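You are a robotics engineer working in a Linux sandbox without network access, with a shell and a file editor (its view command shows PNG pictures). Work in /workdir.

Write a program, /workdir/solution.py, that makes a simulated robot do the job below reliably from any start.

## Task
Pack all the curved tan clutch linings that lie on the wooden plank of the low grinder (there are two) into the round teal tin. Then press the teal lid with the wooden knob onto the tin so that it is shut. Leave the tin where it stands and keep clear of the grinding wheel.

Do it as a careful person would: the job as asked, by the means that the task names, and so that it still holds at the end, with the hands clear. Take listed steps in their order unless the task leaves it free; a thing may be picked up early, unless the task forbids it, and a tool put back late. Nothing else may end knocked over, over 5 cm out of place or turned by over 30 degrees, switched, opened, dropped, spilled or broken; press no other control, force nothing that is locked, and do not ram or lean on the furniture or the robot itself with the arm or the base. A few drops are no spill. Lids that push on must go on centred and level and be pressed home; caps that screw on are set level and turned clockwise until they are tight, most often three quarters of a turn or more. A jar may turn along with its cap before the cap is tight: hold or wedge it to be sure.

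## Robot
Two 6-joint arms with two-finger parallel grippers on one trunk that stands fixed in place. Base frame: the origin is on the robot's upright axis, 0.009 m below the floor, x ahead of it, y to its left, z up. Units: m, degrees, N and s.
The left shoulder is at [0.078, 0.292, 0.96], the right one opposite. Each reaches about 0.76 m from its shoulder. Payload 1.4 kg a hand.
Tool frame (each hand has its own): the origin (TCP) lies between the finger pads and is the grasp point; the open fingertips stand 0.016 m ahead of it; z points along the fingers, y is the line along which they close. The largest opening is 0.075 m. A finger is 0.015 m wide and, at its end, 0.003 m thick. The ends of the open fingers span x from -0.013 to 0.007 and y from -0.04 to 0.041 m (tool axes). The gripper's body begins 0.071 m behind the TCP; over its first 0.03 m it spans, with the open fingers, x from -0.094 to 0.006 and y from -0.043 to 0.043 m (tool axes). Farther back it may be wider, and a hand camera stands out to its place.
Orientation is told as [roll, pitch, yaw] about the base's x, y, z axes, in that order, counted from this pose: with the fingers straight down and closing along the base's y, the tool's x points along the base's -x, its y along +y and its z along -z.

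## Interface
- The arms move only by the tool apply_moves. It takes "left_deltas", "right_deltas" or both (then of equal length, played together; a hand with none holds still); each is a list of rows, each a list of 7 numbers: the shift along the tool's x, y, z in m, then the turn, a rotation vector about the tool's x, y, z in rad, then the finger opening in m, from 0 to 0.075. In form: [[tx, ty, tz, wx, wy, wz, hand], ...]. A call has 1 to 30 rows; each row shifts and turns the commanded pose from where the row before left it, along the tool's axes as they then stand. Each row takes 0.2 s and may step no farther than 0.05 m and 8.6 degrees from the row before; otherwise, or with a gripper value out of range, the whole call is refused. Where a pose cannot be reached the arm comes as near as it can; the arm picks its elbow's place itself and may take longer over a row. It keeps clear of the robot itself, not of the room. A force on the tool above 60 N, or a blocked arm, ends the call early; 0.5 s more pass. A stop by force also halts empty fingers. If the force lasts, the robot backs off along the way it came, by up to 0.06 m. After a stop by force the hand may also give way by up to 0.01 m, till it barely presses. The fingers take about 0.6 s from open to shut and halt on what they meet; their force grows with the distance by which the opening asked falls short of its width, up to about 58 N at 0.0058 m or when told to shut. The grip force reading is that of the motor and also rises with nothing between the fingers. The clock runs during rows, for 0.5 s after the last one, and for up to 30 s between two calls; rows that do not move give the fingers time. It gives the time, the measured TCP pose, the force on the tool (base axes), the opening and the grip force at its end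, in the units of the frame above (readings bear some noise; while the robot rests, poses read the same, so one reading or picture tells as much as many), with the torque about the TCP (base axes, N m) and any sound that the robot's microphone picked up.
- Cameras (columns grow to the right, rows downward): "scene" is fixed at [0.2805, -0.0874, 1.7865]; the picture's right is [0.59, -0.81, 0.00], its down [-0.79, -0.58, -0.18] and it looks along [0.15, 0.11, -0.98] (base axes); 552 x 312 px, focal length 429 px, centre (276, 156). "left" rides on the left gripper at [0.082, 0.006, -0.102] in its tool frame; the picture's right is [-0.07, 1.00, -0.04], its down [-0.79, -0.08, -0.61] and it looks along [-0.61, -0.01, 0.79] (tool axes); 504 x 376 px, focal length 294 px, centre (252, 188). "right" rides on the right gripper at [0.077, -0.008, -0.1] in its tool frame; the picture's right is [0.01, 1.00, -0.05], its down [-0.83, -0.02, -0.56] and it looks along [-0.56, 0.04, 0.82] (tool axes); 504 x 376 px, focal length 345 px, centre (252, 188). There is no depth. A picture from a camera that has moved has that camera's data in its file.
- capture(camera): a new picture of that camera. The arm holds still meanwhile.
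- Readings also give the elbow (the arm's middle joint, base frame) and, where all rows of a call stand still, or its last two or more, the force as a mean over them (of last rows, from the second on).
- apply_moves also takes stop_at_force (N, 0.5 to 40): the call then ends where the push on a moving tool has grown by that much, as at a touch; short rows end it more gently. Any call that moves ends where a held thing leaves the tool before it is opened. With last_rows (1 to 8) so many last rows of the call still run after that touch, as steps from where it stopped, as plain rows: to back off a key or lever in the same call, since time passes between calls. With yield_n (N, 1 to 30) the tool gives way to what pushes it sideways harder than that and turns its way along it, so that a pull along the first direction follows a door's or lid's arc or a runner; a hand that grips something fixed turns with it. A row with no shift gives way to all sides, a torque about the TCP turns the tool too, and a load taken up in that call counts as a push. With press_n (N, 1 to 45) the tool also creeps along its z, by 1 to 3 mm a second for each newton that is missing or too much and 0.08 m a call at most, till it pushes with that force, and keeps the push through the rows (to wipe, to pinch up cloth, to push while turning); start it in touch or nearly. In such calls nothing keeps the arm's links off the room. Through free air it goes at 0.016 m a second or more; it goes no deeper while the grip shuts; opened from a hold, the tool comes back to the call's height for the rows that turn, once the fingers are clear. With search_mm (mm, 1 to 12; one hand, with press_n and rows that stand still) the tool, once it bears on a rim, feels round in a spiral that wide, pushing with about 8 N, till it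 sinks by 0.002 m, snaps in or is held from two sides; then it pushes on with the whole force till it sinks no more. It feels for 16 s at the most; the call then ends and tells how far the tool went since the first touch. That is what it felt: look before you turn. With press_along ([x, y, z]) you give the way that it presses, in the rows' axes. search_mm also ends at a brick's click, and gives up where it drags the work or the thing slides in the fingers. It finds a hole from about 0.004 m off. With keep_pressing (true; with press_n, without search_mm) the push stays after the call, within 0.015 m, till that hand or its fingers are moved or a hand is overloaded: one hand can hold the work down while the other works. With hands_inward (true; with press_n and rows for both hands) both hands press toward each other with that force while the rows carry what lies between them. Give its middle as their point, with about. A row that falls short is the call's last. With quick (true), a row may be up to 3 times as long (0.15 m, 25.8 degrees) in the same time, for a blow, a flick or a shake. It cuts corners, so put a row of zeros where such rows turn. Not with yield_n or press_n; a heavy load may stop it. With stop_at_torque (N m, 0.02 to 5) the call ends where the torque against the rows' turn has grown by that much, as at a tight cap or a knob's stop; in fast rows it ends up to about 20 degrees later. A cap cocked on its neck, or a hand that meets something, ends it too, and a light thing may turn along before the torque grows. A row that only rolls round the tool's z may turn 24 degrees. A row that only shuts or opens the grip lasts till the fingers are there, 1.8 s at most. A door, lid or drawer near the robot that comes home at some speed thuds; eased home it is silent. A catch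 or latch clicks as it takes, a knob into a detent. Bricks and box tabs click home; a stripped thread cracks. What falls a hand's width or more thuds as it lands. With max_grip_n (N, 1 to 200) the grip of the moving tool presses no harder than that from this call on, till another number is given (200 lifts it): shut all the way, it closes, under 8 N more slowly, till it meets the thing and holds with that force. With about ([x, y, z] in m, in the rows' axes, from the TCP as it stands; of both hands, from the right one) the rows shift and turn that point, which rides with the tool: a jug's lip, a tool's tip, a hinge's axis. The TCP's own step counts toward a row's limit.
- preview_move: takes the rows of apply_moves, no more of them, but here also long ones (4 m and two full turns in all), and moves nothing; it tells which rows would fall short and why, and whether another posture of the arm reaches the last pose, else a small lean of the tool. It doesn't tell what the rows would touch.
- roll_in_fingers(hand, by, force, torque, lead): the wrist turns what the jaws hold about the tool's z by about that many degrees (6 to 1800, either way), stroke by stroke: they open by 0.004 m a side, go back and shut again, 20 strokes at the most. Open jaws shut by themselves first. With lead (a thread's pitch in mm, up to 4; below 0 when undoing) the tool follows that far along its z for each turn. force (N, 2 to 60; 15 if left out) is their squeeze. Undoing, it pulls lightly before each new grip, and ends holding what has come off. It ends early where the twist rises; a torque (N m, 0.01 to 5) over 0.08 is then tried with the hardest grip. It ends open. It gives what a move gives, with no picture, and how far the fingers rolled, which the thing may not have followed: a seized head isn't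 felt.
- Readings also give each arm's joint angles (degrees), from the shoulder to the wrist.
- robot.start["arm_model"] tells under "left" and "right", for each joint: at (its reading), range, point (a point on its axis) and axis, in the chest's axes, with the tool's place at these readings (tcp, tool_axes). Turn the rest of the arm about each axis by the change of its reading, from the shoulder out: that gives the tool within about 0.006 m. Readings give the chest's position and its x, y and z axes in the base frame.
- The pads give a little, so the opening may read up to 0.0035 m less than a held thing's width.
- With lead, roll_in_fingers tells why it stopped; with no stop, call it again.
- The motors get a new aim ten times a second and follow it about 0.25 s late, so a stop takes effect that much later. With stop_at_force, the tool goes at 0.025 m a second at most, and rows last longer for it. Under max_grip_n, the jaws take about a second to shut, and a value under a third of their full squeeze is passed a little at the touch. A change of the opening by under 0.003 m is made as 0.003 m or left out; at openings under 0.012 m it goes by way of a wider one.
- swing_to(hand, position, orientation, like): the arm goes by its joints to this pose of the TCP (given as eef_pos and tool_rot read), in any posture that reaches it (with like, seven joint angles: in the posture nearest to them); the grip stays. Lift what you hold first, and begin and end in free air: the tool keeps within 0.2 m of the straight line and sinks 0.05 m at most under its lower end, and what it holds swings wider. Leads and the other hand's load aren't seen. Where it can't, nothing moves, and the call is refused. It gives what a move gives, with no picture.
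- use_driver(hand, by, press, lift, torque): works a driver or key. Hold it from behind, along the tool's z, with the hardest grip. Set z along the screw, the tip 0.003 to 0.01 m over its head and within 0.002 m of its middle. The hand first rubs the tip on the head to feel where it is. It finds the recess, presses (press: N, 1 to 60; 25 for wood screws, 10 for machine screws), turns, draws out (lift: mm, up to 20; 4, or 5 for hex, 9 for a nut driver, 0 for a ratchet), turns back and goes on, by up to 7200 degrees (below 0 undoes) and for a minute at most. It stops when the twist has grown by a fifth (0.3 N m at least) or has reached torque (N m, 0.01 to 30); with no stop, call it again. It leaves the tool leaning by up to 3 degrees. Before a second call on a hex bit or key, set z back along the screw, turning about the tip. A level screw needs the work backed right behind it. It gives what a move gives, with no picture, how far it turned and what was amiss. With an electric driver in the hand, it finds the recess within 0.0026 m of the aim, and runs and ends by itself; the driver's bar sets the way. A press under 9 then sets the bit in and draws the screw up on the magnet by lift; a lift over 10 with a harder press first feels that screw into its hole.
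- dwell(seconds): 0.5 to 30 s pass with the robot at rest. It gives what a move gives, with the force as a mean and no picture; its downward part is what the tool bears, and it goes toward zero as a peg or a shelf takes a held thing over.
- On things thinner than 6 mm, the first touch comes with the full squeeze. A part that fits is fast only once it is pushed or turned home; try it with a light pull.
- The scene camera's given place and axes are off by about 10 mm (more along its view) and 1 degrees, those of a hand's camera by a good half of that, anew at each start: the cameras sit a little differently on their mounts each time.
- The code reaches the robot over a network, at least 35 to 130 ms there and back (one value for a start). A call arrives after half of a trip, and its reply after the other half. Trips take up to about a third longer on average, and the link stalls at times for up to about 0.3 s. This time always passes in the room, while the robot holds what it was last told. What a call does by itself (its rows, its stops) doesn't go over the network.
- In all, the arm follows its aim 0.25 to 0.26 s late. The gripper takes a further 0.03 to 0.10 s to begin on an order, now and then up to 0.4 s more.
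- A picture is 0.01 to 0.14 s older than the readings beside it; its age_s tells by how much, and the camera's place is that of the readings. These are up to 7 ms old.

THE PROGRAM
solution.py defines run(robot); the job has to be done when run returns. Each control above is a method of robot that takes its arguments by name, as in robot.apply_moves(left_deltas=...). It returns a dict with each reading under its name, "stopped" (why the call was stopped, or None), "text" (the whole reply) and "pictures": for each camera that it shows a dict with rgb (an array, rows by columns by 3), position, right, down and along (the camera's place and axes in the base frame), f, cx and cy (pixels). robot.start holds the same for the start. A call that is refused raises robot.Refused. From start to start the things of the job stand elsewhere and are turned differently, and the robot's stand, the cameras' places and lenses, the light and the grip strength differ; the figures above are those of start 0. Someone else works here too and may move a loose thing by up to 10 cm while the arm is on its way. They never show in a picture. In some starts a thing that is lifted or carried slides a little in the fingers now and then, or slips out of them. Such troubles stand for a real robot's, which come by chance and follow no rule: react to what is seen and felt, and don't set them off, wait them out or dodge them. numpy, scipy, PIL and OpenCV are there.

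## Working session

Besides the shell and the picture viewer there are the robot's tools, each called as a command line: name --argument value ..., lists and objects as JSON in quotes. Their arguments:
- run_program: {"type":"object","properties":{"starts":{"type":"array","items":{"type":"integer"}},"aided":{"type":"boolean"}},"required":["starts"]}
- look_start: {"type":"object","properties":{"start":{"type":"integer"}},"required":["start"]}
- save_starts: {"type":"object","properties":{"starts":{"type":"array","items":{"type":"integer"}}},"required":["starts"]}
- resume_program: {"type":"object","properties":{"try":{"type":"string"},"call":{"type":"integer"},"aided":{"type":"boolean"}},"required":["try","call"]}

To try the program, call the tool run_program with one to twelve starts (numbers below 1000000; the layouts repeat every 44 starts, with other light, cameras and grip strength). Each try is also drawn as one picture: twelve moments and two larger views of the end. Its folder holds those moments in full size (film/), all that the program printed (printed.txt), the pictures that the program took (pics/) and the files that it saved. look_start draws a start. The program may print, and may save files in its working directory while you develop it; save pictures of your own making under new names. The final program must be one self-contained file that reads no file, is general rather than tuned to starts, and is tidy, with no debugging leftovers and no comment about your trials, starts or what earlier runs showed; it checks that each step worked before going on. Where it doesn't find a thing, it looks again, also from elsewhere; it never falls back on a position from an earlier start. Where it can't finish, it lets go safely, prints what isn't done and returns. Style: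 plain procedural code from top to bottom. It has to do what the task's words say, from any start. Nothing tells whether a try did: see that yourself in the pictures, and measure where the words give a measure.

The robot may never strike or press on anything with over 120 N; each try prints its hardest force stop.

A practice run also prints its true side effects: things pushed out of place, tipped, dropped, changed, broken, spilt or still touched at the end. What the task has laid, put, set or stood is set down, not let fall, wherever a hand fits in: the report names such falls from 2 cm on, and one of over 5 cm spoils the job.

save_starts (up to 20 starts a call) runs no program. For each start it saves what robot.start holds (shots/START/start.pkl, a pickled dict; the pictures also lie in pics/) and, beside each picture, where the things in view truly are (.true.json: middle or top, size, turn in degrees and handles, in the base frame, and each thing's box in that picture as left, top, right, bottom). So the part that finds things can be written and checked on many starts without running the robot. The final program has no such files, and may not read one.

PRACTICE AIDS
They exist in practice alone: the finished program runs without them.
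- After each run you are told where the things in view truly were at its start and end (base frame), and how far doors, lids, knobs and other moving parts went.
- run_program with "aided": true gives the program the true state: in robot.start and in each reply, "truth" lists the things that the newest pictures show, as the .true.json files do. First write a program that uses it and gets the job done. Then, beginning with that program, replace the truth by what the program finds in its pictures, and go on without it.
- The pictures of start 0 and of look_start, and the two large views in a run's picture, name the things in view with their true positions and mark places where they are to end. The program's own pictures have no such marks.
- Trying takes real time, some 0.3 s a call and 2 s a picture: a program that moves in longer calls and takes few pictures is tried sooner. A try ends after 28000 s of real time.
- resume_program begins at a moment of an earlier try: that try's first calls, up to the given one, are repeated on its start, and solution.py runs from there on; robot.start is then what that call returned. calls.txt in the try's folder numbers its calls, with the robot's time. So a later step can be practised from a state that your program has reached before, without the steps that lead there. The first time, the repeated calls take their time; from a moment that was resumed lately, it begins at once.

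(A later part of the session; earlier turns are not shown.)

```bash
cd /workdir; cat src/p2.py
```

```text
# ---------------------------------------------------------------- pictures

def read_view(picture):
    rgb = cv2.GaussianBlur(np.float32(picture["rgb"]), (0, 0), 0.7)
    cyan = (rgb[..., 1] + rgb[..., 2]) / 2
    cool = cyan - rgb[..., 0]
    return Record(rgb=rgb, cool=cool, teal=np.clip((cool / (cyan + 15) - 0.08) / 0.3, 0, 1),
                  f=picture["f"], centre=np.array([picture["cx"], picture["cy"]]) - 0.5)


def project(view, points):
    return view.centre + view.f * points[..., :2] / np.maximum(points[..., 2:], 1e-3)


def sample(image, pixels, outside=np.nan):
    grid = np.float32(pixels.reshape(-1, pixels.shape[-2], 2))
    values = cv2.remap(image, grid, None, cv2.INTER_LINEAR, borderValue=[outside] * 3)
    return values.reshape(pixels.shape[:-1] + image.shape[2:])


def edge_points(lines, eye):
    """Middles of the lines' pieces, and the directions that lead out of the shape as the eye sees it."""
    points = np.concatenate([(line[..., 1:, :] + line[..., :-1, :]) / 2 for line in lines], -2)
    steps = np.concatenate([np.diff(line, axis=-2) for line in lines], -2)
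    return points, unit(np.cross(steps, eye[..., None, :] - points))


def outline(name, seen):
    """Border of a thing's teal or blue part in its own frame, given its pose in the camera's frame."""
    eye = inv(seen)[..., :3, 3]
    if name == "grinder":
        angle = np.linspace(0, 2 * np.pi, 41)
        ring = xyz(0, np.sin(angle), np.cos(angle))
        return edge_points([HUB - 0.0127 * X + 0.051 * ring], eye)
    radius = TIN_RADIUS if name == "tin" else LID_RADIUS
    away = np.maximum(norm(eye[..., :2], axis=-1, keepdims=True), 1e-3)
    facing = np.arctan2(eye[..., 1:2], eye[..., :1])
    half = np.arccos(np.minimum(radius / away, 1))
    near = facing + half * np.linspace(-1, 1, 25)
    wall = np.linspace(0.002, TIN_HEIGHT, 9) if name == "tin" else np.linspace(*LID_PROFILE[:2, 1], 4)
    lines = [polar(radius, near, wall[0]), polar(radius, facing + half, wall), polar(radius, facing - half, wall[::-1])]
    if name == "tin":
        return edge_points(lines + [polar(radius, near[..., ::-1], TIN_HEIGHT)], eye)
    far = np.pi - (np.pi - half) * np.cos(np.linspace(0.05, np.pi - 0.05, 37))
    drop = np.maximum(eye[..., 2:, None], 0.03) - LID_PROFILE[1:, 1]
    crest = LID_PROFILE[1 + np.argmax((LID_PROFILE[1:, 0] - (away * np.cos(far))[..., None]) / drop, -1)]
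    return edge_points(lines + [polar(crest[..., 0], facing + far, crest[..., 1])], eye)


def outline_score(view, name, seen):
    """From -1 to 1: how much more teal there is just inside the outline than just outside."""
    points, outward = outline(name, seen)
    teal = [sample(view.teal, project(view, carry(seen, points + outward * gap)))
            for gap in (-0.005, -0.0015, 0.0015, 0.005)]
    return np.nan_to_num(teal[0] + teal[1] - teal[2] - teal[3]).mean(-1) / 2


def cover(w, view, skip=None):
    """For each pixel, the distance beyond which an arm or a known thing blocks the sight."""
    to_camera = inv(camera_pose(view, w.x))
    depth = np.full(view.teal.shape, 9, np.float32)
    for arm, q, slot, width in view.arms:
        centres, radii = body(arm, q + w.x[slot], hand_balls(arm, width))
        centres = carry(to_camera, centres)
        for centre, radius, pixel in zip(centres, radii, project(view, centres)):
            if centre[2] > radius + 0.025:
                size = int(view.f * (radius + 0.005) / centre[2])
                cv2.circle(depth, np.int32(pixel).tolist(), size, float(norm(centre) - radius), -1)
    angle = np.linspace(0, 2 * np.pi, 32)[:, None]
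    hulls = {"tin": polar(TIN_RADIUS + 0.002, angle, [0, TIN_HEIGHT + 0.001]),
             "lid": polar(np.array([0.052, 0.052, 0.025]), angle, [-0.001, 0.019, 0.025]),
             "grinder": HUB + xyz([-0.013, 0.013], 0.102 * np.sin(angle), 0.102 * np.cos(angle))}
    for name in w.things:
        points = carry(to_camera @ thing_pose(w, name), hulls[name].reshape(-1, 3))
        ahead = points[points[:, 2] > 0.01]
        if name != skip and len(ahead) > 2:
            hull = cv2.convexHull(np.int32(project(view, ahead).round()))
            layer = cv2.fillConvexPoly(np.full_like(depth, 9), hull, float(norm(points.mean(0))))
            depth = np.minimum(depth, layer)
    return depth


def in_sight(view, depth, points):
    return sample(depth, project(view, points), 0) > norm(points, axis=-1)


def find_edges(view, pixels, normals, reach):
    """Pixels to go along each normal to the step from teal to another colour, and whether there is one."""
    steps = np.arange(-reach, reach + 0.1, 0.2)
    def profile(image, shift):
        return sample(image, pixels[:, None] + normals[:, None] * (steps + shift)[:, None])
    border = np.nan_to_num(profile(view.teal, -2.5) - profile(view.teal, 2.5)) > 0.3
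    fall = np.nan_to_num(profile(view.cool, -1) - profile(view.cool, 1)) * border
    best = fall.argmax(1)
    return steps[best], (fall.max(1) > 3) & (best > 0) & (best < len(steps) - 1)


def slopes(function, x):
    return (function(x + 1e-5 * np.eye(len(x))) - function(x)).T / 1e-5


def gain(cov, slope, variance):
    return np.linalg.solve(slope @ cov @ slope.T + np.eye(len(slope)) * variance, slope @ cov).T


def track(w, view, name, moved=0.0):
    """Look for a thing near where it is expected. If its outline is there, learn from it."""
    def seen(x):
        return inv(camera_pose(view, x)) @ thing_pose(w, name, x)
    def middle(x):
        return carry(seen(x), (HUB if name == "grinder" else 0.02 * UP)[None])[..., 0, :]
    cov, across = w.cov.copy(), w.things[name].slot[:2]
    cov[across, across] += moved ** 2
    slope, expected, depth = slopes(middle, w.x), seen(w.x), cover(w, view, name)
    unsure = np.trace(slope @ cov @ slope.T) > 0.04 ** 2
    least_shown = 0.5 if unsure else 0.25
    if in_sight(view, depth, carry(expected, outline(name, expected)[0])).mean() < least_shown:
        return False
    shifts = RANDOM.multivariate_normal([0, 0, 0], 2 * slope @ cov @ slope.T, 6000 if moved else 1000)
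    shift = search(lambda s: outline_score(view, name, frame(s) @ expected) - 0.5 * norm(s, axis=1), shifts, 0.004, 5)[0]
    x = w.x + gain(cov, slope, np.square([0.001, 0.001, 0.002])) @ shift
    for reach in (8, 5, 3, 3):
        points, outward = outline(name, seen(x))
        pixels = project(view, carry(seen(x), points))
        normals = unit(project(view, carry(seen(x), points + 1e-4 * outward)) - pixels)
        gaps, found = find_edges(view, pixels, normals, reach)
        merged = sample(view.teal, pixels + 3 * normals, 0) > 0.6
        visible = in_sight(view, depth, carry(seen(x), points)) & (found | ~merged)
        use = visible & found
        if use.sum() < 14 or visible.mean() < least_shown:
            return False
        slope = slopes(lambda x: (project(view, carry(seen(x), points[use])) * normals[use]).sum(-1), x)
        surprise, misses = gaps[use] + slope @ (x - w.x), gaps[use]
        for _ in range(5):
            weight = gain(cov, slope, 1.5 ** 2 * (1 + (3 * misses / reach) ** 2) ** 2)
            misses = surprise - slope @ weight @ surprise
        x = w.x + weight @ surprise
    share = (abs(misses) < 1.2).sum() / visible.sum()
    debug_track(**locals())  # DEV
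    nearest = min([norm((thing_pose(w, name, x) - thing_pose(w, other, x))[:3, 3]) for other in w.things
                   if other not in (name, "grinder")], default=1)
    if share < (0.6 if unsure else 0.5) or moved and nearest < 0.085:
        return False
    cov -= weight @ slope @ cov
    w.x, w.cov = x, (cov + cov.T) / 2
    return True


def discover(w, view, name):
    """Search for a thing whose place is unknown. The tin and the grinder stand level with the others."""
    beside = "tin" if "tin" in w.things else "lid"
    to_camera, near = inv(camera_pose(view, w.x)), place_of(w, beside) + (0.03 if name == "lid" else 0) * UP
    extent = np.array({"lid": [0.2, 0.2, 0.035, 0.5, 0.5, 0], "tin": [0.28, 0.28, 0.02, 0, 0, 0],
                       "grinder": [0.28, 0.28, 0.02, 0, 0, np.pi]}[name])
    def score(c):
        seen = to_camera @ frame(near + c[:, :3], c[:, 3:])
        facing = (seen[:, :3, 0] * seen[:, :3, 3]).sum(1) > 0.05 if name == "grinder" else 1
        return outline_score(view, name, seen) * facing
    best, quality = search(score, scatter(40000, -extent, extent), extent * [0.03, 0.03, 0.3, 0.3, 0.3, 0.08], 9)
    if quality < 0.3:
        return False
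    blend, spread = np.zeros((6, len(w.x))), extent * [0.1, 0.1, 0.6, 0.3, 0.3, 0.1]
    best[:3] += near
    if name != "lid":
        blend[2, w.things[beside].slot[2]], best[2], spread[2] = 1, 0, 3e-4
    w.things[name] = Record(slot=add_unknowns(w, blend, best, spread), holder=None)
    if not track(w, view, name):
        del w.things[name]
    return name in w.things


def find_lid(picture):
    """The lid's rough place from the scene camera, or None."""
    view, camera = read_view(picture), read_camera(picture)
    rows, columns = np.nonzero(cv2.blur(view.teal, (13, 13)) > 0.3)
    if not len(rows):
        return None
    pick = RANDOM.integers(len(rows), size=20000)
    def place(c):
        rays = xyz(*((c[..., :2] - view.centre) / view.f).T, 1) @ camera[:3, :3].T
        return camera[:3, 3] + rays * (c[..., 2:] - camera[2, 3]) / rays[..., 2:]
    def score(c):
        return outline_score(view, "lid", inv(camera) @ frame(place(c))) * (norm(place(c)[:, :2], axis=1) < 0.85)
    candidates = xyz(columns[pick], rows[pick], RANDOM.uniform(0.4, 0.7, len(pick)))
    best, quality = search(score, candidates, [1.5, 1.5, 0.02])
    return place(best) if quality > 0.3 else None


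def calibrate_mount(arm, views):
    """Shift the hand's camera on its mount until the open fingers' outline fits all the pictures."""
    finger = subdivide(FINGER_OUTLINE, [10, 10, 2, 4, 14])
    points, outward = edge_points([finger, (finger * [1, -1, 1])[::-1]], arm.mount[:3, 3])
    def score(shifts):
        seen = inv(frame(shifts) @ arm.mount)
        inner, outer = (project(views[0], carry(seen, points + outward * side)) for side in (-gap, gap))
        steps = [norm(sample(view.rgb, inner, 0) - sample(view.rgb, outer, 0), axis=-1) for view in views]
        return np.log1p(np.array(steps) / 6).mean((0, 2))
    gap = 0.001
    shift = search(score, RANDOM.normal(size=(5000, 3)) * [0.005, 0.005, 0.009] @ arm.mount[:3, :3].T, 0.0015)[0]
    gap = 0.0004
    shift = search(score, shift + RANDOM.normal(size=(300, 3)) * 0.001, 0.0005)[0]
    arm.mount = frame(shift) @ arm.mount
```

```bash
cd /workdir; cat src/p3.py
```

```text
# ---------------------------------------------------------------- linings in pictures

def arch(lengthwise, across, sink=0.0):
    """Points of a lining's back, from -1 to 1 each way, with the origin under its middle."""
    angle, radius = np.multiply(lengthwise, LINING_HALF_ARC), LINING_RADIUS - sink
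    return xyz(radius * np.sin(angle), np.multiply(across, LINING_WIDTH / 2),
               radius * np.cos(angle) - LINING_RADIUS + LINING_HEIGHT)


def lining_pose(w, spot):
    """A spot is x, y and heading on the plank, in the grinder's frame."""
    return thing_pose(w, "grinder") @ frame(spot * [1, 1, 0], spot * [0, 0, 1])


def add_tan_map(w, view):
    """Brightness and tan colour of each pixel, with the grey wheel as the measure of the colour cast."""
    logs = np.log(view.rgb + 8)
    tint = logs[..., :2] - logs[..., 1:]
    angle = np.linspace(0, 2 * np.pi, 60)
    face = carry(inv(camera_pose(view, w.x)) @ thing_pose(w, "grinder"),
                 HUB + xyz(-0.013, 0.075 * np.sin(angle), 0.075 * np.cos(angle)))
    usable = in_sight(view, cover(w, view, "grinder"), face) & (sample(view.rgb, project(view, face))[:, 1] < 235)
    if usable.sum() > 8:
        view.arm.grey = np.median(sample(tint, project(view, face))[usable], 0)
    red, yellow = np.moveaxis(tint - view.arm.grey, -1, 0)
    tan = np.clip([(yellow - 0.1) / 0.14, 2 + red / 0.05, 1.5 + (yellow - red) / 0.05], 0, 1).prod(0)
    glare = np.clip((view.rgb[..., 0] / max(view.rgb[..., 0].max(), 230) - 0.88) / 0.06, 0, 1)
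    view.tan = np.float32(np.dstack([logs[..., 0], 2 * yellow, np.maximum(tan, 0.6 * glare)]))
    view.depth = cover(w, view)


def lining_evidence(view, seen):
    """For poses in the camera's frame: how much a lining shows there, and what share of it is in sight."""
    border = subdivide(np.array([[-1, -1], [1, -1], [1, 1], [-1, 1], [-1, -1]]), [16, 8, 16, 8])
    middles = (border[1:] + border[:-1]) / 2
    eye = inv(seen)[..., :3, 3]
    points, outward = edge_points([arch(*border.T)], eye)
    deep, inner, outer, beyond = (
        sample(view.tan, project(view, carry(seen, probes))) for probes in
        (arch(*(middles * [0.88, 0.55]).T), points - 0.001 * outward, points + 0.001 * outward, points + 0.004 * outward))
    step, mottle = (uniform_filter1d(np.nan_to_num(inner - other)[..., :2], 3, -2, mode="wrap") for other in (outer, deep))
    evidence = (0.32 * np.tanh(step[..., 0] / 0.12) + 0.35 * np.tanh(norm(step, axis=-1) / 0.2)
                - 0.2 * np.tanh(norm(mottle, axis=-1) / 0.2) + 0.33 * deep[..., 2] - 0.1 * beyond[..., 2])
    facing = ((arch(*middles.T, -1) - points) * unit(eye[..., None, :] - points)).sum(-1) > 0.15
    visible = facing & in_sight(view, view.depth, carry(seen, points)) & np.isfinite(evidence)
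    return np.where(visible, evidence, 0).mean(-1), visible.mean(-1)


def lining_score(w, views, spots):
    poses = lining_pose(w, spots)
    evidence, share = np.sum([lining_evidence(view, inv(camera_pose(view, w.x)) @ poses) for view in views], 0)
    return evidence / (np.maximum(share, 0.6) + 0.3)


def find_linings(w, views, count):
    """Search the whole free end of the plank for up to so many linings."""
    def score(spots):
        spine = carry(lining_pose(w, spots), arch(np.linspace(-0.8, 0.8, 5), 0))
        gaps = distances(w, spine)
        free = np.min([gaps[name].min(1) for name in gaps if name != "plank"], 0) > 0.004
        outside = norm(spine[:, 2] - place_of(w, "tin"), axis=1) > TIN_RADIUS
        return lining_score(w, views, spots) * free * outside
    w.linings = []
    spots = scatter(40000, [PLANK_LOW[0], PLANK_LOW[1], 0], [0.04, PLANK_HIGH[1], np.pi])
    spots = spots[np.argsort(np.concatenate([score(batch) for batch in np.split(spots, 80)]))[-3000:]]
    for _ in range(count):
        spot, quality = search(score, spots, [0.003, 0.003, 0.1])
        debug(f"lining {spot} {quality:.2f}")  # DEV
        if quality > 0.42:
            w.linings.append(spot)


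# ---------------------------------------------------------------- planning

def cylinder(radial, axial, radius, low, high):
    side, end = radial - radius, np.maximum(low - axial, axial - high)
    return np.hypot(np.maximum(side, 0), np.maximum(end, 0)) + np.minimum(np.maximum(side, end), 0)


def box(points, low, high):
    x, y, z = np.moveaxis(np.maximum(low - points, points - high), -1, 0)
    outside = np.sqrt(np.maximum(x, 0) ** 2 + np.maximum(y, 0) ** 2 + np.maximum(z, 0) ** 2)
    return outside + np.minimum(np.maximum(np.maximum(x, y), z), 0)


def distances(w, points):
    """Distance of the points from each solid that stands in the room."""
    if "grinder" not in w.things:
        return {"grinder": points[..., 2] - w.safe_height}
    local = carry(inv(thing_pose(w, "grinder")), points)
    radial = np.hypot(local[..., 1], local[..., 2] - HUB[2])
    parts = [cylinder(radial, local[..., 0], *part) for part in GRINDER_PARTS]
    gaps = {"grinder": np.min(parts, 0), "plank": box(local, PLANK_LOW, PLANK_HIGH)}
    for name, thing in w.things.items():
        if name != "grinder" and not thing.holder:
            x, y, z = np.moveaxis(carry(inv(thing_pose(w, name)), points), -1, 0)
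            radial = np.hypot(x, y)
            if name == "tin":
                gaps[name] = cylinder(radial, z, TIN_RADIUS, -1, TIN_HEIGHT)
            else:
                gaps[name] = np.minimum(cylinder(radial, z, LID_RADIUS, -1, 0.022), cylinder(radial, z, 0.011, 0, LID_HEIGHT))
    if w.linings:
        low, high = arch(-1, -1) - 0.03 * UP, arch(1, 1) * [1, 1, 0] + LINING_HEIGHT * UP
        gaps["lining"] = np.min([box(carry(inv(lining_pose(w, spot)), points), low, high) for spot in w.linings], 0)
    return gaps


def room(w, arm, q, width=None, ignore=()):
    """The arm's clearance at true joint angles: 0 is none and 1 is ample."""
    balls = np.vstack([hand_balls(arm, arm.width if width is None else width), arm.load])
    centres, radii = body(arm, q, balls)
    margins = dict(MARGINS, plank=(-0.002, np.where(radii < 0.005, 0.001, 0.01)))
    shares = [((gap - radii - arm.doubt - margins[name][0]) / (margins[name][1] - margins[name][0])).min(-1)
              for name, gap in distances(w, centres).items() if name not in ignore]
    other, sizes = body(arm.other, true_joints(w, arm.other), np.array([[-0.02, 0, -0.04, 0.07], [0, 0, -0.13, 0.11]]))
    large = radii > 0.012
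    large[9:20] = True
    apart = norm(centres[..., large, None, :] - other, axis=-1) - sizes - radii[large, None]
    shares.append(apart.min((-1, -2)) / 0.02)
    shares.append((norm(centres[..., :2], axis=-1) - radii - TRUNK_RADIUS).min(-1) / 0.012)
    return -np.log(np.exp(-4 * np.clip(shares, -20, 20)).sum(0)) / 4


def joints_for(w, arm, poses):
    """True joint angles for tool poses, and a penalty for those at the end of the arm's range."""
    q, spare = inverse(arm, poses)
    read = q - joint_error(w, arm, arm.q)
    slack = np.minimum(read - arm.limits[0], arm.limits[1] - read).min(-1)
    return q, np.maximum(0.003 - spare, 0) * 300 + np.maximum(0.1 - slack, 0) * 10


def escape(w, arm, pose, width):
    """Short steps from a tight pose out to free air, as true joint angles."""
    path = [joints_for(w, arm, pose)[0]]
    heading, best = UP, room(w, arm, path[0], width)
    while best < 2.5 and len(path) < 20:
        ways = unit(heading + RANDOM.normal(size=(150, 3)) * 0.7)
        q, strain = joints_for(w, arm, frame(0.007 * ways) @ pose)
        rooms = room(w, arm, q, width) - strain
        pick = np.argmax(np.minimum(rooms, best + 1) + 0.15 * ways @ heading + 0.1 * ways @ UP)
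        heading, best, pose = ways[pick], rooms[pick], frame(0.007 * ways[pick]) @ pose
        path.append(q[pick])
    return path


def route(w, arm, goal, width):
    """A clear path to a tool pose, as true joint angles, or None."""
    out, back = escape(w, arm, tool_pose(w, arm), width), escape(w, arm, goal, width)
    a, b = out[-1], back[-1]
    enough = min(2, room(w, arm, np.array([a, b]), width).min() - 0.2)
    def legs(via):
        return np.concatenate([np.linspace(a, via, 12, axis=-2), np.linspace(via, b, 12, axis=-2)], -2)
    def score(via):
        clear = room(w, arm, legs(via).reshape(-1, 6), width).reshape(len(via), -1)
        length = norm(via - a, axis=1) + norm(via - b, axis=1)
        beyond = np.maximum(arm.limits[0] + 0.2 - via, via - arm.limits[1] + 0.2).clip(0).sum(1)
        return np.minimum(clear.min(1), enough) - 0.2 * length - 3 * beyond
    via = (a + b) / 2
    for spread in (0.2, 0.3, 0.3, 0.2, 0.2, 0.1, 0.1):
        if room(w, arm, legs(via), width).min() >= enough:
            break
        options = np.vstack([via, via + RANDOM.normal(size=(60, 6)) * spread])
        via = options[score(options).argmax()]
    debug(f"route {len(out)} {len(back)} enough {enough:.1f} got {room(w, arm, legs(via), width).min():.1f} ends {room(w, arm, np.array(out), width).min():.1f} {room(w, arm, np.array(back), width).min():.1f}")  # DEV
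    return out + [via] + back[::-1] if room(w, arm, legs(via), width).min() >= min(0.7, enough) else None


def downward(heading, pitch, roll=0.0):
    """Tool orientations: the fingers point down, pitched towards the heading and rolled about it."""
    return frame(turn=along(heading, UP)) @ frame(turn=along(roll, X)) @ frame(turn=along(np.pi - pitch, Y))


def pin(turned, tool_point, place):
    """Shift tool poses so that a point of the tool lies at a place."""
    return frame(place) @ turned @ frame(-np.asarray(tool_point))


# ---------------------------------------------------------------- moving

def take_readings(w, reply):
    for arm in w.arms:
        arm.q = inverse(arm, read_pose(reply, arm.hand))[0]
        arm.width = reply[arm.hand + "_width"]
    w.heard += str(reply.get("heard") or "")


def send(w, arm, poses, **options):
    """Command these tool poses, one a row. If they are cut short, the arm is told to stay where it is."""
    for first in range(0, len(poses), 30):
        chain = np.array([arm.command, *poses[first:first + 30]])
        steps = inv(chain[:-1]) @ chain[1:]
        rows = np.column_stack([steps[:, :3, 3], turn_of(steps), np.full(len(steps), arm.grip)])
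        reply = w.robot.apply_moves(**{arm.hand + "_deltas": rows.tolist()}, **options)
        take_readings(w, reply)
        arm.command = chain[-1]
        if reply.get("heard"): debug(f"HEARD {reply['heard']}")  # DEV
        if reply["stopped"] or "out of reach" in reply["text"]:
            debug(f"STOPPED {reply['stopped']} {[l for l in reply['text'].splitlines() if 'out of reach' in l]}")  # DEV
            arm.command = read_pose(reply, arm.hand)
            with suppress(w.robot.Refused):
                take_readings(w, w.robot.swing_to(hand=arm.hand, position=reply[arm.hand + "_eef_pos"],
                                                  orientation=reply[arm.hand + "_tool_rot"],
                                                  like=reply[arm.hand + "_joint angles"]))
            return False
    return True


def follow(w, arm, path):
    """Go through true joint angles, slowly where it is tight. The command leads each joint by its friction."""
    path = np.array([true_joints(w, arm), *path])
    poses, rooms = forward(arm, path), room(w, arm, path)
    steps = inv(poses[:-1]) @ poses[1:]
    sizes = np.maximum(norm(steps[:, :3, 3], axis=1), 0.3 * norm(turn_of(steps), axis=1))
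    paces = np.interp(np.minimum(rooms[:-1], rooms[1:]), [1, 3], [0.008, 0.025])
    read = np.array([arm.q] + [q - joint_error(w, arm, q - path[0] + arm.q) for q in path[1:]])
    targets = subdivide(read, np.ceil(sizes / paces + 1e-6).astype(int))
    lead, turning, commands = inverse(arm, arm.command)[0] - arm.q, arm.q, []
    driven = np.zeros(6, bool)
    for target in targets[1:]:
        moves = abs(target - turning) > 0.0012
        arm.rising = np.where(moves, target > turning, arm.rising).astype(int)
        turning = np.where(moves, target, turning)
        lead = np.where(moves, arm.lead[arm.rising, range(6)], lead)
        driven |= moves
        commands.append(target + lead)
    if not send(w, arm, forward(arm, np.array(commands))):
        return False
    arm.lead[arm.rising[driven], driven] = (commands[-1] - arm.q)[driven].clip(-0.05, 0.05)
    return True


def glide(w, arm, goal, within=0.0012):
    """Go straight to a near pose, and correct what is left over."""
    for _ in range(4):
        here = tool_pose(w, arm)
        step = inv(here) @ goal
        size = max(norm(step[:3, 3]), 0.1 * norm(turn_of(step)))
        debug(f"  glide {(goal - here)[:3, 3].round(4) * 1000} {np.degrees(norm(turn_of(step))):.1f}")  # DEV
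        if size < within:
            break
        shares = np.linspace(0, 1, 2 + int(size / 0.008))[1:]
        poses = here @ frame(along(shares, step[:3, 3]), along(shares, turn_of(step)))
        if not follow(w, arm, inverse(arm, poses)[0]):
            return False
    return True


def travel(w, arm, goal, width=None):
    """Go to a pose by a clear path, taking on the given opening once in free air."""
    if width is not None and width != arm.grip:
        out = escape(w, arm, tool_pose(w, arm), arm.width)
        if len(out) > 1 and not follow(w, arm, out):
            return False
        arm.grip = arm.width = width
    path = route(w, arm, goal, arm.width)
    return path is not None and follow(w, arm, path)


def set_fingers(w, arm, width, **options):
    arm.grip = width
    send(w, arm, [arm.command] * 2, **options)


def rest(w, arm):
    """Draw the hand back in front of its own shoulder."""
    goal = pin(downward(0, 0), [0, 0, 0], arm.point[0] + [0.28, 0, -0.03])
    if norm((tool_pose(w, arm) - goal)[:3, 3]) > 0.04:
        travel(w, arm, goal, OPEN)


# ---------------------------------------------------------------- looking

def capture(w, camera):
    return w.robot.capture(camera=camera)["pictures"][camera]


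def look(w, arm, view=None):
    """Take a hand picture and learn from it; its `found` names the things that were seen."""
    view = view or read_view(capture(w, arm.hand))
    for each in w.arms:
        note_posture(w, each)
    view.arm, view.q, view.slot = arm, arm.q, arm.slots[-1]
    view.arms = [(each, each.q, each.slots[-1], each.width) for each in w.arms]
    before = tool_pose(w, arm)  # DEV
    view.found = {name for name in ("grinder", "tin", "lid") if name in w.things and track(w, view, name)}
    for name in ("lid", "tin", "grinder"):
        if name not in w.things:
            if view.found and discover(w, view, name):
                view.found.add(name)
        elif name not in view.found and track(w, view, name, 0 if name == "grinder" or w.things[name].holder else 0.04):
            debug(f"second search found {name}")  # DEV
            view.found.add(name)
    if len(view.found) > 1:
        arm.doubt = 0
    if "grinder" in w.things:
        add_tan_map(w, view)
    debug(f"look {arm.hand} {sorted(view.found)} hand shift {(tool_pose(w, arm) - before)[:3, 3].round(4) * 1000}", w, view)  # DEV
    return view


def viewpoint(w, arm, points, elevation, distance, ignore=(), avoid=()):
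    """A tool pose whose camera sees the points past its fingers, from about this elevation and distance."""
    middle = points.mean(0)
    def poses(c):
        return pin(downward(*c.T[:3]), carry(arm.mount, xyz(c.T[3], c.T[4], 1) * c[:, 5:]), middle)
    def score(c):
        camera = poses(c) @ arm.mount
        eye = camera[:, :3, 3]
        x, y, z = np.moveaxis(carry(inv(camera), points), -1, 0)
        inside = np.clip(np.min([arm.field[0] - abs(x / z), arm.field[1] + y / z, -0.05 - y / z], 0) / 0.1, -1, 1)
        rays = points[:, None] + unit(eye[:, None] - points)[:, :, None] * np.arange(0.012, 0.2, 0.014)[:, None]
        gaps = [gap.min(-1) for name, gap in distances(w, rays).items() if name not in ("plank", "lining", *ignore)]
        seen = np.minimum(inside, np.all(np.greater(gaps, 0.004), 0))
        q, strain = joints_for(w, arm, poses(c))
        stale = sum(np.maximum(1 - norm(eye - old, axis=1) / 0.12, 0) for old in avoid)
        return (4 * seen.mean(1) + np.minimum(room(w, arm, q, OPEN), 3) - 3 * strain - stale
                - 3 * abs(np.arcsin(unit(eye - middle)[:, 2]) - elevation) - 6 * abs(c[:, 5] - distance)
                - 0.1 * norm(q - arm.q, axis=1))
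    low = [-2.5, -0.5, -0.6, -0.3, -0.4, distance - 0.02]
    high = [2.5, 1.2, 0.6, 0.3, -0.2, distance + 0.12]
    best = search(score, scatter(1000, low, high), [0.2, 0.15, 0.15, 0.08, 0.04, 0.02], 5)[0]
    return poses(best[None])[0]


def look_around(w, views, wanted):
    """Look from one new place after another until each of the wanted things has been seen twice."""
    eyes, first = [], len(views)
    for arm in (w.arms[0], w.arms[0], w.arms[1]) * 3:
        middle = np.mean([place_of(w, name) for name in w.things], 0)
        around = middle + polar(0.13, np.arange(8)[:, None] * np.pi / 4, [0, 0.1]).reshape(-1, 3)
        rest(w, arm.other)
        travel(w, arm, viewpoint(w, arm, around, 0.8, 0.36, ("grinder", "tin", "lid"), eyes), OPEN)
        views.append(look(w, arm))
        eyes.append(camera_pose(views[-1], w.x)[:3, 3])
        if all(sum(name in view.found for view in views[first:]) > 1 for name in wanted):
            return
    raise Stuck("could not find the " + ", ".join(wanted))


def survey(w):
    """Calibrate both hand cameras, and find the lid, the tin and the grinder."""
    for arm in w.arms:
        rest(w, arm)
        calibrate_mount(arm, [read_view(w.robot.start["pictures"][arm.hand]), read_view(capture(w, arm.hand))])
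    place = find_lid(capture(w, "scene"))
    if place is None:
        raise Stuck("the lid was not found")
    slot = add_unknowns(w, np.zeros((6, 0)), [*place, 0, 0, 0], [0.025, 0.025, 0.05, 0, 0, 0])
    w.things["lid"] = Record(slot=slot, holder=None)
    views = []
    look_around(w, views, ["lid", "tin", "grinder"])
    return views


def look_for_linings(w, views, count):
    """Look over the plank from further places until so many linings are seen on it."""
    grid = xyz(np.linspace(-0.17, -0.03, 5)[:, None], np.linspace(-0.09, 0.09, 6), 0.01).reshape(-1, 3)
    eyes = []
    for arm in (w.arms[1], w.arms[1], w.arms[0], w.arms[1], w.arms[0]):
        points = carry(thing_pose(w, "grinder"), grid)
        points = points[cdist(points, [place_of(w, "tin"), place_of(w, "lid")]).min(1) > 0.06]
        rest(w, arm.other)
        travel(w, arm, viewpoint(w, arm, points, 0.95, 0.27, avoid=eyes), OPEN)
        views.append(look(w, arm))
        eyes.append(camera_pose(views[-1], w.x)[:3, 3])
        views[:] = [view for view in views if view.found and hasattr(view, "tan")]
        if len(eyes) > 1:
            find_linings(w, views, count)
            if len(w.linings) == count:
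                return
```

```bash
cd /workdir; cat src/p4.py
```

```text
# ---------------------------------------------------------------- packing the linings

PINCH = np.array([-0.001, 0, 0.008])  # where the fingertips meet a lining, in the tool frame


def pinch_pose(w, spot, grasp, width):
    """Tool poses for grasps: heading against the lining, pitch, roll, and shift along and across it."""
    heading, pitch, roll, lengthwise, across = grasp.T
    turned = downward(heading, pitch, roll)
    tips = xyz([0.006, 0.006, -0.007, -0.007], np.array([1, -1, 1, -1]) * (width / 2 + 0.002), 0.016)
    height = 0.003 - carry(turned, tips - PINCH)[..., 2].min(-1)
    return lining_pose(w, spot) @ pin(turned, PINCH, xyz(lengthwise, across, height))


def plan_pinch(w, arm, spot, width):
    """The best grasp of a lining with this arm and opening."""
    def score(grasps):
        pose = pinch_pose(w, spot, grasps, width)
        q, strain = joints_for(w, arm, pose)
        above = joints_for(w, arm, frame(0.012 * UP) @ pose)[0]
        clear = np.minimum(room(w, arm, q, width), room(w, arm, above, width) + 0.2)
        return (np.minimum(clear, 1.3) - strain - 0.6 * np.sin(grasps[:, 0]) ** 2 - 0.1 * grasps[:, 1] ** 2
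                - (grasps[:, 2] * (width + 0.02) / 0.02) ** 4 - (grasps[:, 3] / 0.025) ** 2 - (grasps[:, 4] / 0.01) ** 2)
    grasps = scatter(4000, [-np.pi, -0.5, -0.25, -0.008, 0], [np.pi, 1.4, 0.25, 0.008, 0])
    grasps = grasps[np.argsort(joints_for(w, arm, pinch_pose(w, spot, grasps, width))[1] > 0.5, kind="stable")[:700]]
    grasp, quality = search(score, grasps, [0.1, 0.1, 0.06, 0.003, 0.001], 6)
    return Record(arm=arm, spot=spot, width=width, grasp=grasp, quality=quality)


def best_of(plans):
    return max(plans, key=lambda plan: plan.quality)


def best_pinch(w, spots):
    return best_of(plan_pinch(w, arm, spot, width) for spot in spots for arm in w.arms for width in (0.032, 0.046))


def swung(spot, end, turn):
    """Where a lining lies once one end (-1 or 1) has been pushed round the foot at its other end."""
    return spot + polar(end * 0.029, spot[2] + turn, turn) - polar(end * 0.029, spot[2], 0)


def push_poses(w, spot, grasp, end, turn):
    """The shut fingers' way: from a start beside the lining's end along that end's arc."""
    touching = grasp * [1, 1, 1, 1, 0] - [0, 0, 0, 0, np.sign(end * turn) * 0.016]
    return np.array([pinch_pose(w, spot, grasp, 0)] + [
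        pinch_pose(w, swung(spot, end, part), touching - [part, 0, 0, 0, 0], 0) for part in np.linspace(0, turn, 5)[1:]])


def plan_push(w, arm, spot, end, turn):
    """The best way for this arm to swing a lining's end round by so much."""
    def score(grasps):
        q, strain = joints_for(w, arm, push_poses(w, spot, grasps, end, turn))
        clear = np.min([room(w, arm, q[0], 0)] + [room(w, arm, q[i], 0, ["lining"]) for i in (2, 4)], 0)
        return np.minimum(clear, 1.3) - strain.max(0) - 0.1 * (grasps[:, 1:3] ** 2).sum(1) - (grasps[:, 4] / 0.06) ** 4
    start = [end * 0.02, -np.sign(end * turn) * 0.025]
    grasps = scatter(4000, [-np.pi, -0.5, -0.7, *start], [np.pi, 1.4, 0.7, *start])
    grasps = grasps[np.argsort(joints_for(w, arm, pinch_pose(w, spot, grasps, 0))[1] > 0.5, kind="stable")[:500]]
    grasp, quality = search(score, grasps, [0.15, 0.1, 0.1, 0, 0.002], 4)
    return Record(arm=arm, spot=spot, width=0, grasp=grasp, quality=quality, end=end, turn=turn)


def best_push(w, spot):
    """The push that leaves a hemmed-in lining easiest to grasp."""
    linings, plans = w.linings, [Record(quality=-9)]
    for end in (-1, 1):
        for turn in (-1.3, -0.9, -0.5, 0.5, 0.9, 1.3):
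            spots = np.array([swung(spot, end, part) for part in np.linspace(0, turn, 5)[1:]])
            corners = carry(lining_pose(w, spots), arch([-1, -1, 1, 1], [-1, 1, -1, 1]))
            gaps = distances(w, corners)
            if min(gaps["tin"].min(), gaps["lid"].min()) < 0.003 or gaps["plank"].max() > 0.004:
                continue
            plan = best_of(plan_push(w, arm, spot, end, turn) for arm in w.arms)
            if plan.quality > best_of(plans).quality:
                w.linings = [spots[-1]] + [other for other in linings if other is not spot]
                debug(f"push {end} {turn} {plan.arm.hand} {plan.quality:.2f}")  # DEV
                plan.quality = min(plan.quality, best_pinch(w, spots[-1:]).quality) - 0.05 * abs(turn)
                debug(f"  then {plan.quality:.2f}")  # DEV
                w.linings = linings
                plans.append(plan)
    return best_of(plans)


def reach_lining(w, views, plan):
    """Bring the fingertips down beside a lining, unless a look on the way shows that it is no longer there."""
    arm = plan.arm
    def above():
        return frame(0.012 * UP) @ pinch_pose(w, plan.spot, plan.grasp, plan.width)
    def outside():
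        return forward(arm, escape(w, arm, above(), plan.width)[-1])
    rest(w, arm.other)
    for stop in (outside, above):
        if not travel(w, arm, stop(), plan.width):
            return False
        view = look(w, arm)
        views = views + [view]
        spots = plan.spot + RANDOM.normal(size=(400, 3)) * [0.002, 0.002, 0.03]
        evidence, share = lining_evidence(view, inv(camera_pose(view, w.x)) @ lining_pose(w, spots))
        debug(f"close look {evidence.max():.2f} of {share.mean():.2f}")  # DEV
        if evidence.max() < 0.35 * (share.mean() - 0.1):
            return False
        plan.spot[:] = search(lambda s: lining_score(w, views, s), spots, [0.001, 0.001, 0.04], 4)[0]
        debug(f"refined {plan.spot}")  # DEV
    return glide(w, arm, pinch_pose(w, plan.spot, plan.grasp, plan.width), 0.0015)


def push_lining(w, views, plan):
    if reach_lining(w, views, plan):
        poses = push_poses(w, plan.spot, plan.grasp, plan.end, plan.turn)
        plan.spot[:] = swung(plan.spot, plan.end, plan.turn)
        follow(w, plan.arm, inverse(plan.arm, poses[[1, 2, 3, 4]])[0])
        look(w, plan.arm)  # DEV
        follow(w, plan.arm, inverse(plan.arm, frame(0.008 * UP) @ poses[[3]])[0])


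def holds(arm):
    return arm.grip == 0 and 0.012 < arm.width < 0.036


def pick_lining(w, views, plan):
    arm = plan.arm
    if not reach_lining(w, views, plan):
        return False
    look(w, arm)  # DEV
    set_fingers(w, arm, 0, max_grip_n=30)
    debug(f"width {arm.width}")  # DEV
    if not holds(arm):
        set_fingers(w, arm, plan.width)
        return False
    squared = swung(plan.spot, -plan.grasp[3] / 0.029, np.arctan(np.tan(plan.grasp[0])))
    back = arch(np.linspace(-0.95, 0.95, 7)[:, None], [-0.8, 0.8], 0.002).reshape(-1, 3)
    arm.source = tool_pose(w, arm)
    arm.load = np.column_stack([carry(inv(arm.source) @ lining_pose(w, squared), back), np.full(len(back), 0.002)])
    w.linings = [spot for spot in w.linings if spot is not plan.spot]
    look(w, arm)  # DEV
    return True


def let_go(w, arm):
    arm.load = NO_LOAD
    set_fingers(w, arm, max(arm.width, 0.02) + 0.012)


def lay_in_tin(w, arm, floor):
    """Lower the held lining until it is at the given height in the tin. Tells whether it was let go there."""
    lining, balls = arm.load[:, :3], np.vstack([hand_balls(arm, 0.032), arm.load])
    balls = balls[balls[:, 3] < 0.005]
    def poses(c):
        return pin(downward(*c.T[:3]), lining.mean(0), place_of(w, "tin") + c[..., 3:])
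    def score(c):
        q, strain = joints_for(w, arm, poses(c))
        points = carry(poses(c), balls[:, :3]) - place_of(w, "tin")
        wall = cylinder(-norm(points[..., :2], axis=-1), points[..., 2], -TIN_RADIUS, -1, TIN_HEIGHT) - balls[:, 3]
        clear = np.min([wall.min(1) / 0.007, room(w, arm, q, 0.032, ["tin"]),
                        room(w, arm, joints_for(w, arm, raised @ poses(c))[0], 0.032)], 0)
        return (np.minimum(clear, 1.5) - strain - 60 * c[:, 5]
                - 300 * np.maximum(floor - points[..., 2].min(1), 0) - 0.05 * norm(q - arm.q, axis=1))
    raised = frame((TIN_HEIGHT + 0.014 - floor) * UP)
    for _ in range(4):
        options = scatter(2000, [-2.5, -0.3, -0.3, 0, 0, 0.015], [2.5, 0.9, 0.3, 0, 0, 0.035])
        best, quality = search(score, options, [0.15, 0.1, 0.1, 0.003, 0.003, 0.003])
        debug(f"lay {best} {quality:.2f}")  # DEV
        tin = place_of(w, "tin")
        if not holds(arm):
            break
        if travel(w, arm, raised @ poses(best)):
            look(w, arm)
            if (norm(place_of(w, "tin") - tin) < 0.01 and glide(w, arm, raised @ poses(best), 0.003)
                    and glide(w, arm, poses(best), 0.003) and holds(arm)):
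                look(w, arm)  # DEV
                let_go(w, arm)
                glide(w, arm, raised @ poses(best), 0.01)
                loosen(w, "tin", 0.001)
                look(w, arm)  # DEV
                return True
    put_back(w, arm)
    return False


def put_back(w, arm):
    """Set down what the hand still holds where it was picked up."""
    if holds(arm):
        travel(w, arm, frame(0.002 * UP) @ arm.source)
    let_go(w, arm)


def pack_linings(w, views):
    for _ in range(10):
        look_for_linings(w, views, 2 - w.packed)
        if not w.linings:
            break
        pinch = best_pinch(w, w.linings)
        debug(f"pinch {pinch.spot} {pinch.arm.hand} {pinch.width} {pinch.grasp} {pinch.quality:.2f}")  # DEV
        push = best_push(w, pinch.spot) if pinch.quality < 0.6 else pinch
        if push.quality > pinch.quality + 0.1:
            debug(f"PUSH {push.arm.hand} {push.end} {push.turn} {push.grasp} {push.quality:.2f}")  # DEV
            push_lining(w, views, push)
        elif pick_lining(w, views, pinch):
            w.packed += lay_in_tin(w, pinch.arm, 0.007 + 0.006 * w.packed)
        if w.packed == 2:
            return
        views = []
    raise Stuck("a lining could not be found or picked up")
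```

```bash
cd /workdir; cat src/p5.py src/p9.py src/devtail.py; cat ed.py mkres.py
```

```text
# ---------------------------------------------------------------- shutting the tin

def lid_fit(w):
    """How far the lid is off the tin's axis, how high its lower edge is over the rim, and its tilt."""
    lid = thing_pose(w, "lid")
    offset = lid[:3, 3] - place_of(w, "tin")
    debug(f"  fit {((offset - TIN_HEIGHT * UP) * 1000).round(1)} tilt {np.degrees(lid[:2, 2]).round(1)}")  # DEV
    return norm(offset[:2]), offset[2] - TIN_HEIGHT, norm(lid[:2, 2])


def lid_is_on(w, depth):
    offset, height, tilt = lid_fit(w)
    return offset < 0.006 and height < depth and tilt < 0.08


def knob_pose(lid, hold):
    """Tool poses that hold a lid: heading, pitch, roll, and the knob's depth in the fingers."""
    return lid @ pin(downward(*hold.T[:3]), xyz(-0.003, 0, hold.T[3]), KNOB_HEIGHT * UP)


def plan_hold(w, arm):
    """The most upright hold on the knob that also reaches the tin; its last number is the turn on the way."""
    def score(holds):
        q, strain = joints_for(w, arm, knob_pose(thing_pose(w, "lid"), holds))
        shut = frame(place_of(w, "tin") + (TIN_HEIGHT + LID_HOME - 0.005) * UP, along(holds[:, 4], UP))
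        q_tin, strain_tin = joints_for(w, arm, knob_pose(shut, holds))
        clear = np.minimum(room(w, arm, q, 0.045, ["lid"]), room(w, arm, q_tin, 0.045, ["lid"]))
        return (np.minimum(clear, 1.8) - strain - strain_tin - abs(holds[:, 1] - 0.15) - (holds[:, 2] / 0.1) ** 2
                - ((holds[:, 3] - 0.005) / 0.005) ** 2 - 0.3 * abs(holds[:, 4]) - 0.5 * abs(q_tin[:, 4] - np.pi / 2))
    hold, quality = search(score, scatter(2000, [-2, 0, 0, 0.005, -0.5], [2, 1.3, 0, 0.008, 0.5]), [0.1, 0.1, 0.02, 0.001, 0.1])
    return Record(arm=arm, hold=hold, quality=quality)


def take_lid(w, arm, hold):
    """Grip the lid by its knob; from then on its pose rides with the hand."""
    rest(w, arm.other)
    place = place_of(w, "lid")
    if not travel(w, arm, frame(0.03 * UP) @ knob_pose(thing_pose(w, "lid"), hold), 0.045):
        return False
    for _ in range(2):
        if "lid" not in look(w, arm).found or norm(place_of(w, "lid") - place) > 0.02:
            return False
        if not glide(w, arm, knob_pose(thing_pose(w, "lid"), hold), 0.002):
            return False
    set_fingers(w, arm, 0, max_grip_n=200)
    debug(f"knob width {arm.width}")  # DEV
    if not holds(arm):
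        let_go(w, arm)
        return False
    note_posture(w, arm)
    lid, arm.source = w.things["lid"], tool_pose(w, arm)
    lid.anchor = inv(arm.source)
    rim = carry(lid.anchor @ thing_pose(w, "lid"), polar(LID_RADIUS - 0.003, np.arange(32) * np.pi / 16, 0.004))
    lid.holder, arm.load = arm, np.column_stack([rim, np.full(len(rim), 0.004)])
    loosen(w, "lid", 0.002, 0.002, 0.04)
    return True


def lid_goal(w, arm, height, turn=0.0):
    """The tool pose that holds the lid level, centred and with its lower edge this high over the rim."""
    lid = thing_pose(w, "lid")
    level = frame(turn=turn * UP) @ frame(turn=np.cross(lid[:3, 2], UP))
    return pin(level, lid[:3, 3], place_of(w, "tin") + (TIN_HEIGHT + height) * UP) @ tool_pose(w, arm)


def watch_tin(w, arm, avoid=()):
    """Bring the hand's camera to a side view of the tin."""
    wall = place_of(w, "tin") + polar(0.055, np.arange(8)[:, None] * np.pi / 4, [0, 0.08]).reshape(-1, 3)
    travel(w, arm, viewpoint(w, arm, wall, 0.35, 0.24, ("tin", "lid"), avoid), OPEN)


def seat_lid(w, arm, turn):
    """Carry the lid over the tin and, watched by both hands, lower it until it has slipped over the rim."""
    glide(w, arm, frame(0.02 * UP) @ tool_pose(w, arm), 0.015)
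    if not (holds(arm) and travel(w, arm, lid_goal(w, arm, 0.016, turn))):
        return False
    watch_tin(w, arm.other)
    pushed = False
    for _ in range(20):
        if not holds(arm):
            break
        loosen(w, "lid", 0.001, 0.001, 0.02)
        loosen(w, "tin", 0.001 * pushed)
        seen = look(w, arm).found | look(w, arm.other).found
        if not {"lid", "tin"} <= seen:
            loosen(w, "lid", 0.003, 0.003, 0.1)
            watch_tin(w, arm.other, [(tool_pose(w, arm.other) @ arm.other.mount)[:3, 3]])
            continue
        if lid_is_on(w, -0.005):
            return True
        offset, height, tilt = lid_fit(w)
        pushed = height < -0.002 or not pushed and offset < 0.002 and height < 0.006 and tilt < 0.03
        if pushed and tilt < 0.08:
            follow(w, arm, inverse(arm, lid_goal(w, arm, min(height, 0) - 0.008)[None])[0])
        else:
            glide(w, arm, lid_goal(w, arm, 0.003 + 0.03 * tilt), 0.001)
    return False


def press_lid(w, arm):
    """Press straight down, harder and harder until the lid snaps home, then ease off."""
    loose, start = inverse(arm, arm.command)[0], forward(arm, arm.q)
    yielding = slopes(lambda q: forward(arm, q)[..., 2, 3], arm.q) / STIFFNESS
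    def push(force):
        ramp = np.linspace(inverse(arm, arm.command)[0], loose - force * yielding, 9)
        ok = send(w, arm, forward(arm, ramp[1:]))  # DEV
        o = LOG[-1][2]; F = np.array(o[arm.hand + '_wrist_force'])  # DEV
        debug(f"press {force} moved {((forward(arm, arm.q) - start)[:3, 3] * 1000).round(1)} F {F} lead {np.degrees(ramp[-1] - arm.q).round(1)} dq {np.degrees(arm.q - inverse(arm, start)[0]).round(1)} tau {(-slopes(lambda q: forward(arm, q)[..., :3, 3], arm.q).T @ F).round(2)}")  # DEV
        return ok  # DEV
        return send(w, arm, forward(arm, ramp[1:]))
    w.heard = ""
    for force in (5, 10, 15, 20, 26, 33, 42):
        if not push(force):
            return
        if "snap" in w.heard and force > 30 or norm((forward(arm, arm.q) - start)[:2, 3]) > 0.008:
            break
    push(3)


def release_lid(w, arm):
    """Open the fingers. A lid that has slipped out of them has to be found anew."""
    pose = thing_pose(w, "lid")
    del w.things["lid"]
    if holds(arm):
        slot = add_unknowns(w, np.zeros((6, len(w.x))), [*pose[:3, 3], *np.cross(UP, pose[:3, 2])],
                            [0.003, 0.003, 0.004, 0.06, 0.06, 0])
        w.things["lid"] = Record(slot=slot, holder=None)
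    loosen(w, "tin", 0.003)
    let_go(w, arm)
    glide(w, arm, frame(0.03 * UP) @ tool_pose(w, arm), 0.012)


def shut_tin(w):
    for _ in range(6):
        plan = best_of(plan_hold(w, arm) for arm in w.arms)
        arm, seated = plan.arm, lid_is_on(w, -0.005)
        debug(f"hold {arm.hand} {plan.hold} {plan.quality:.2f}")  # DEV
        if take_lid(w, arm, plan.hold):
            if seated or seat_lid(w, arm, plan.hold[4]):
                press_lid(w, arm)
            elif holds(arm):
                travel(w, arm, frame(0.002 * UP) @ arm.source)
            release_lid(w, arm)
        rest(w, arm)
        watch_tin(w, arm.other)
        if not {"lid", "tin"} <= look(w, arm.other).found:
            look_around(w, [], ["lid", "tin"])
        if lid_is_on(w, LID_HOME + (0.002 if "snap" in w.heard.split("pop")[-1] else 0.0005)):
            return
    raise Stuck("the lid did not go home")


# ---------------------------------------------------------------- the job

def begin(robot):
    left, right = (read_arm(robot.start, hand) for hand in ("left", "right"))
    left.other, right.other = right, left
    return Record(robot=robot, arms=[left, right], things={}, linings=[], packed=0, heard="",
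                  x=np.zeros(0), cov=np.zeros((0, 0)), safe_height=min(left.command[2, 3], right.command[2, 3]) - 0.08)


def run(robot):
    w = begin(robot)
    try:
        pack_linings(w, survey(w))
        shut_tin(w)
        print("Both linings are in the tin and its lid is pressed home.")
    except (Stuck, robot.Refused) as trouble:
        print(f"Not done: {trouble}. {w.packed} of 2 linings are packed and the tin is not shut.")
    for arm in w.arms:
        with suppress(robot.Refused):
            if holds(arm):
                put_back(w, arm)
            rest(w, arm)


import pickle, time, traceback
np.set_printoptions(precision=4, suppress=True, linewidth=200)
LOG = []; TRACKS = []; T0 = time.time(); CLOCK = [0]; WORLD = []
def debug_track(**k): TRACKS.append(k)
def debug(text, w=None, view=None):
    if view is not None:
        im = np.ascontiguousarray(LOG[-1][2]['pictures'][view.arm.hand]['rgb'][..., ::-1]); C = inv(camera_pose(view, w.x))
        def dot(q, c):
            if abs(q).max() < 2000: cv2.circle(im, tuple((q * 4).round().astype(int).tolist()), 4, c, -1, 8, 2)
        for r in TRACKS:
            text += f" {r['name']}:{r['share']:.2f}/{r['visible'].sum()}/{np.median(abs(r['misses'])):.2f}"
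            for q, vis, u in zip(r['pixels'], r['visible'], r['use']): dot(q, (0, 255, 255) if u else (0, 0, 255) if vis else (255, 0, 0))
        TRACKS.clear()
        for s in w.linings:
            for q in project(view, carry(C @ lining_pose(w, s), arch(np.linspace(-1, 1, 7)[:, None], [-1, 1]).reshape(-1, 3))): dot(q, (255, 0, 255))
        for q in project(view, carry(inv(view.arm.mount), view.arm.load[:, :3])): dot(q, (0, 255, 0))
        cv2.imwrite(f"v{len(LOG) - 1:03d}_{view.arm.hand}.jpg", im[::-1, ::-1], [1, 92])
    print(f"[{len(LOG) - 1} t={CLOCK[0]:.0f}] {text}", file=open("dbg.txt", "a"))
class Rec:
    def __init__(s, r): s.r = r; s.start = r.start; s.Refused = r.Refused; LOG.append(('start', {}, r.start))
    def __getattr__(s, n):
        f = getattr(s.r, n)
        def g(**k):
            o = f(**k); LOG.append((n, k, o)); CLOCK[0] = o.get('t', CLOCK[0]); return o
        return g
real_run = run; real_begin = begin
def begin(r): WORLD.append(real_begin(r)); return WORLD[0]
def run(robot):
    try: real_run(Rec(robot))
    except Exception: print(traceback.format_exc()[-700:])
    finally:
        pickle.dump(LOG, open('log.pkl', 'wb')); debug(f"end real {time.time() - T0:.0f} s")
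        WORLD[0].robot = None; pickle.dump(WORLD[0], open('world.pkl', 'wb'))
import re
def sub(f,a,b):
    f='/workdir/src/'+f+'.py';s=open(f).read();assert s.count(a)==1,(f,a,s.count(a));open(f,'w').write(s.replace(a,b))
def fun(f,name,new):
    f='/workdir/src/'+f+'.py';s=open(f).read();m=re.search(r'^def %s\(.*?(?=^def |^# ---|\Z)'%name,s,re.S|re.M);open(f,'w').write(s[:m.start()]+(new.strip('\n')+'\n\n\n' if new else '')+s[m.end():])
# python3 mkres.py run call exp.py : solution that resumes with the world state of that run
import sys,pickle,base64,zlib,os
from replay import replay
G,F=replay(sys.argv[1],int(sys.argv[2]));w=G['w'];w.robot=None
open('exp/state.py','w').write("import base64,zlib\nSTATE=%r\ndef resumed(robot):\n    w=pickle.loads(zlib.decompress(base64.b64decode(STATE)));w.robot=robot;WORLD.append(w);return w\n"%base64.b64encode(zlib.compress(pickle.dumps(w))).decode())
os.system('./mk.sh exp/state.py '+sys.argv[3])
```

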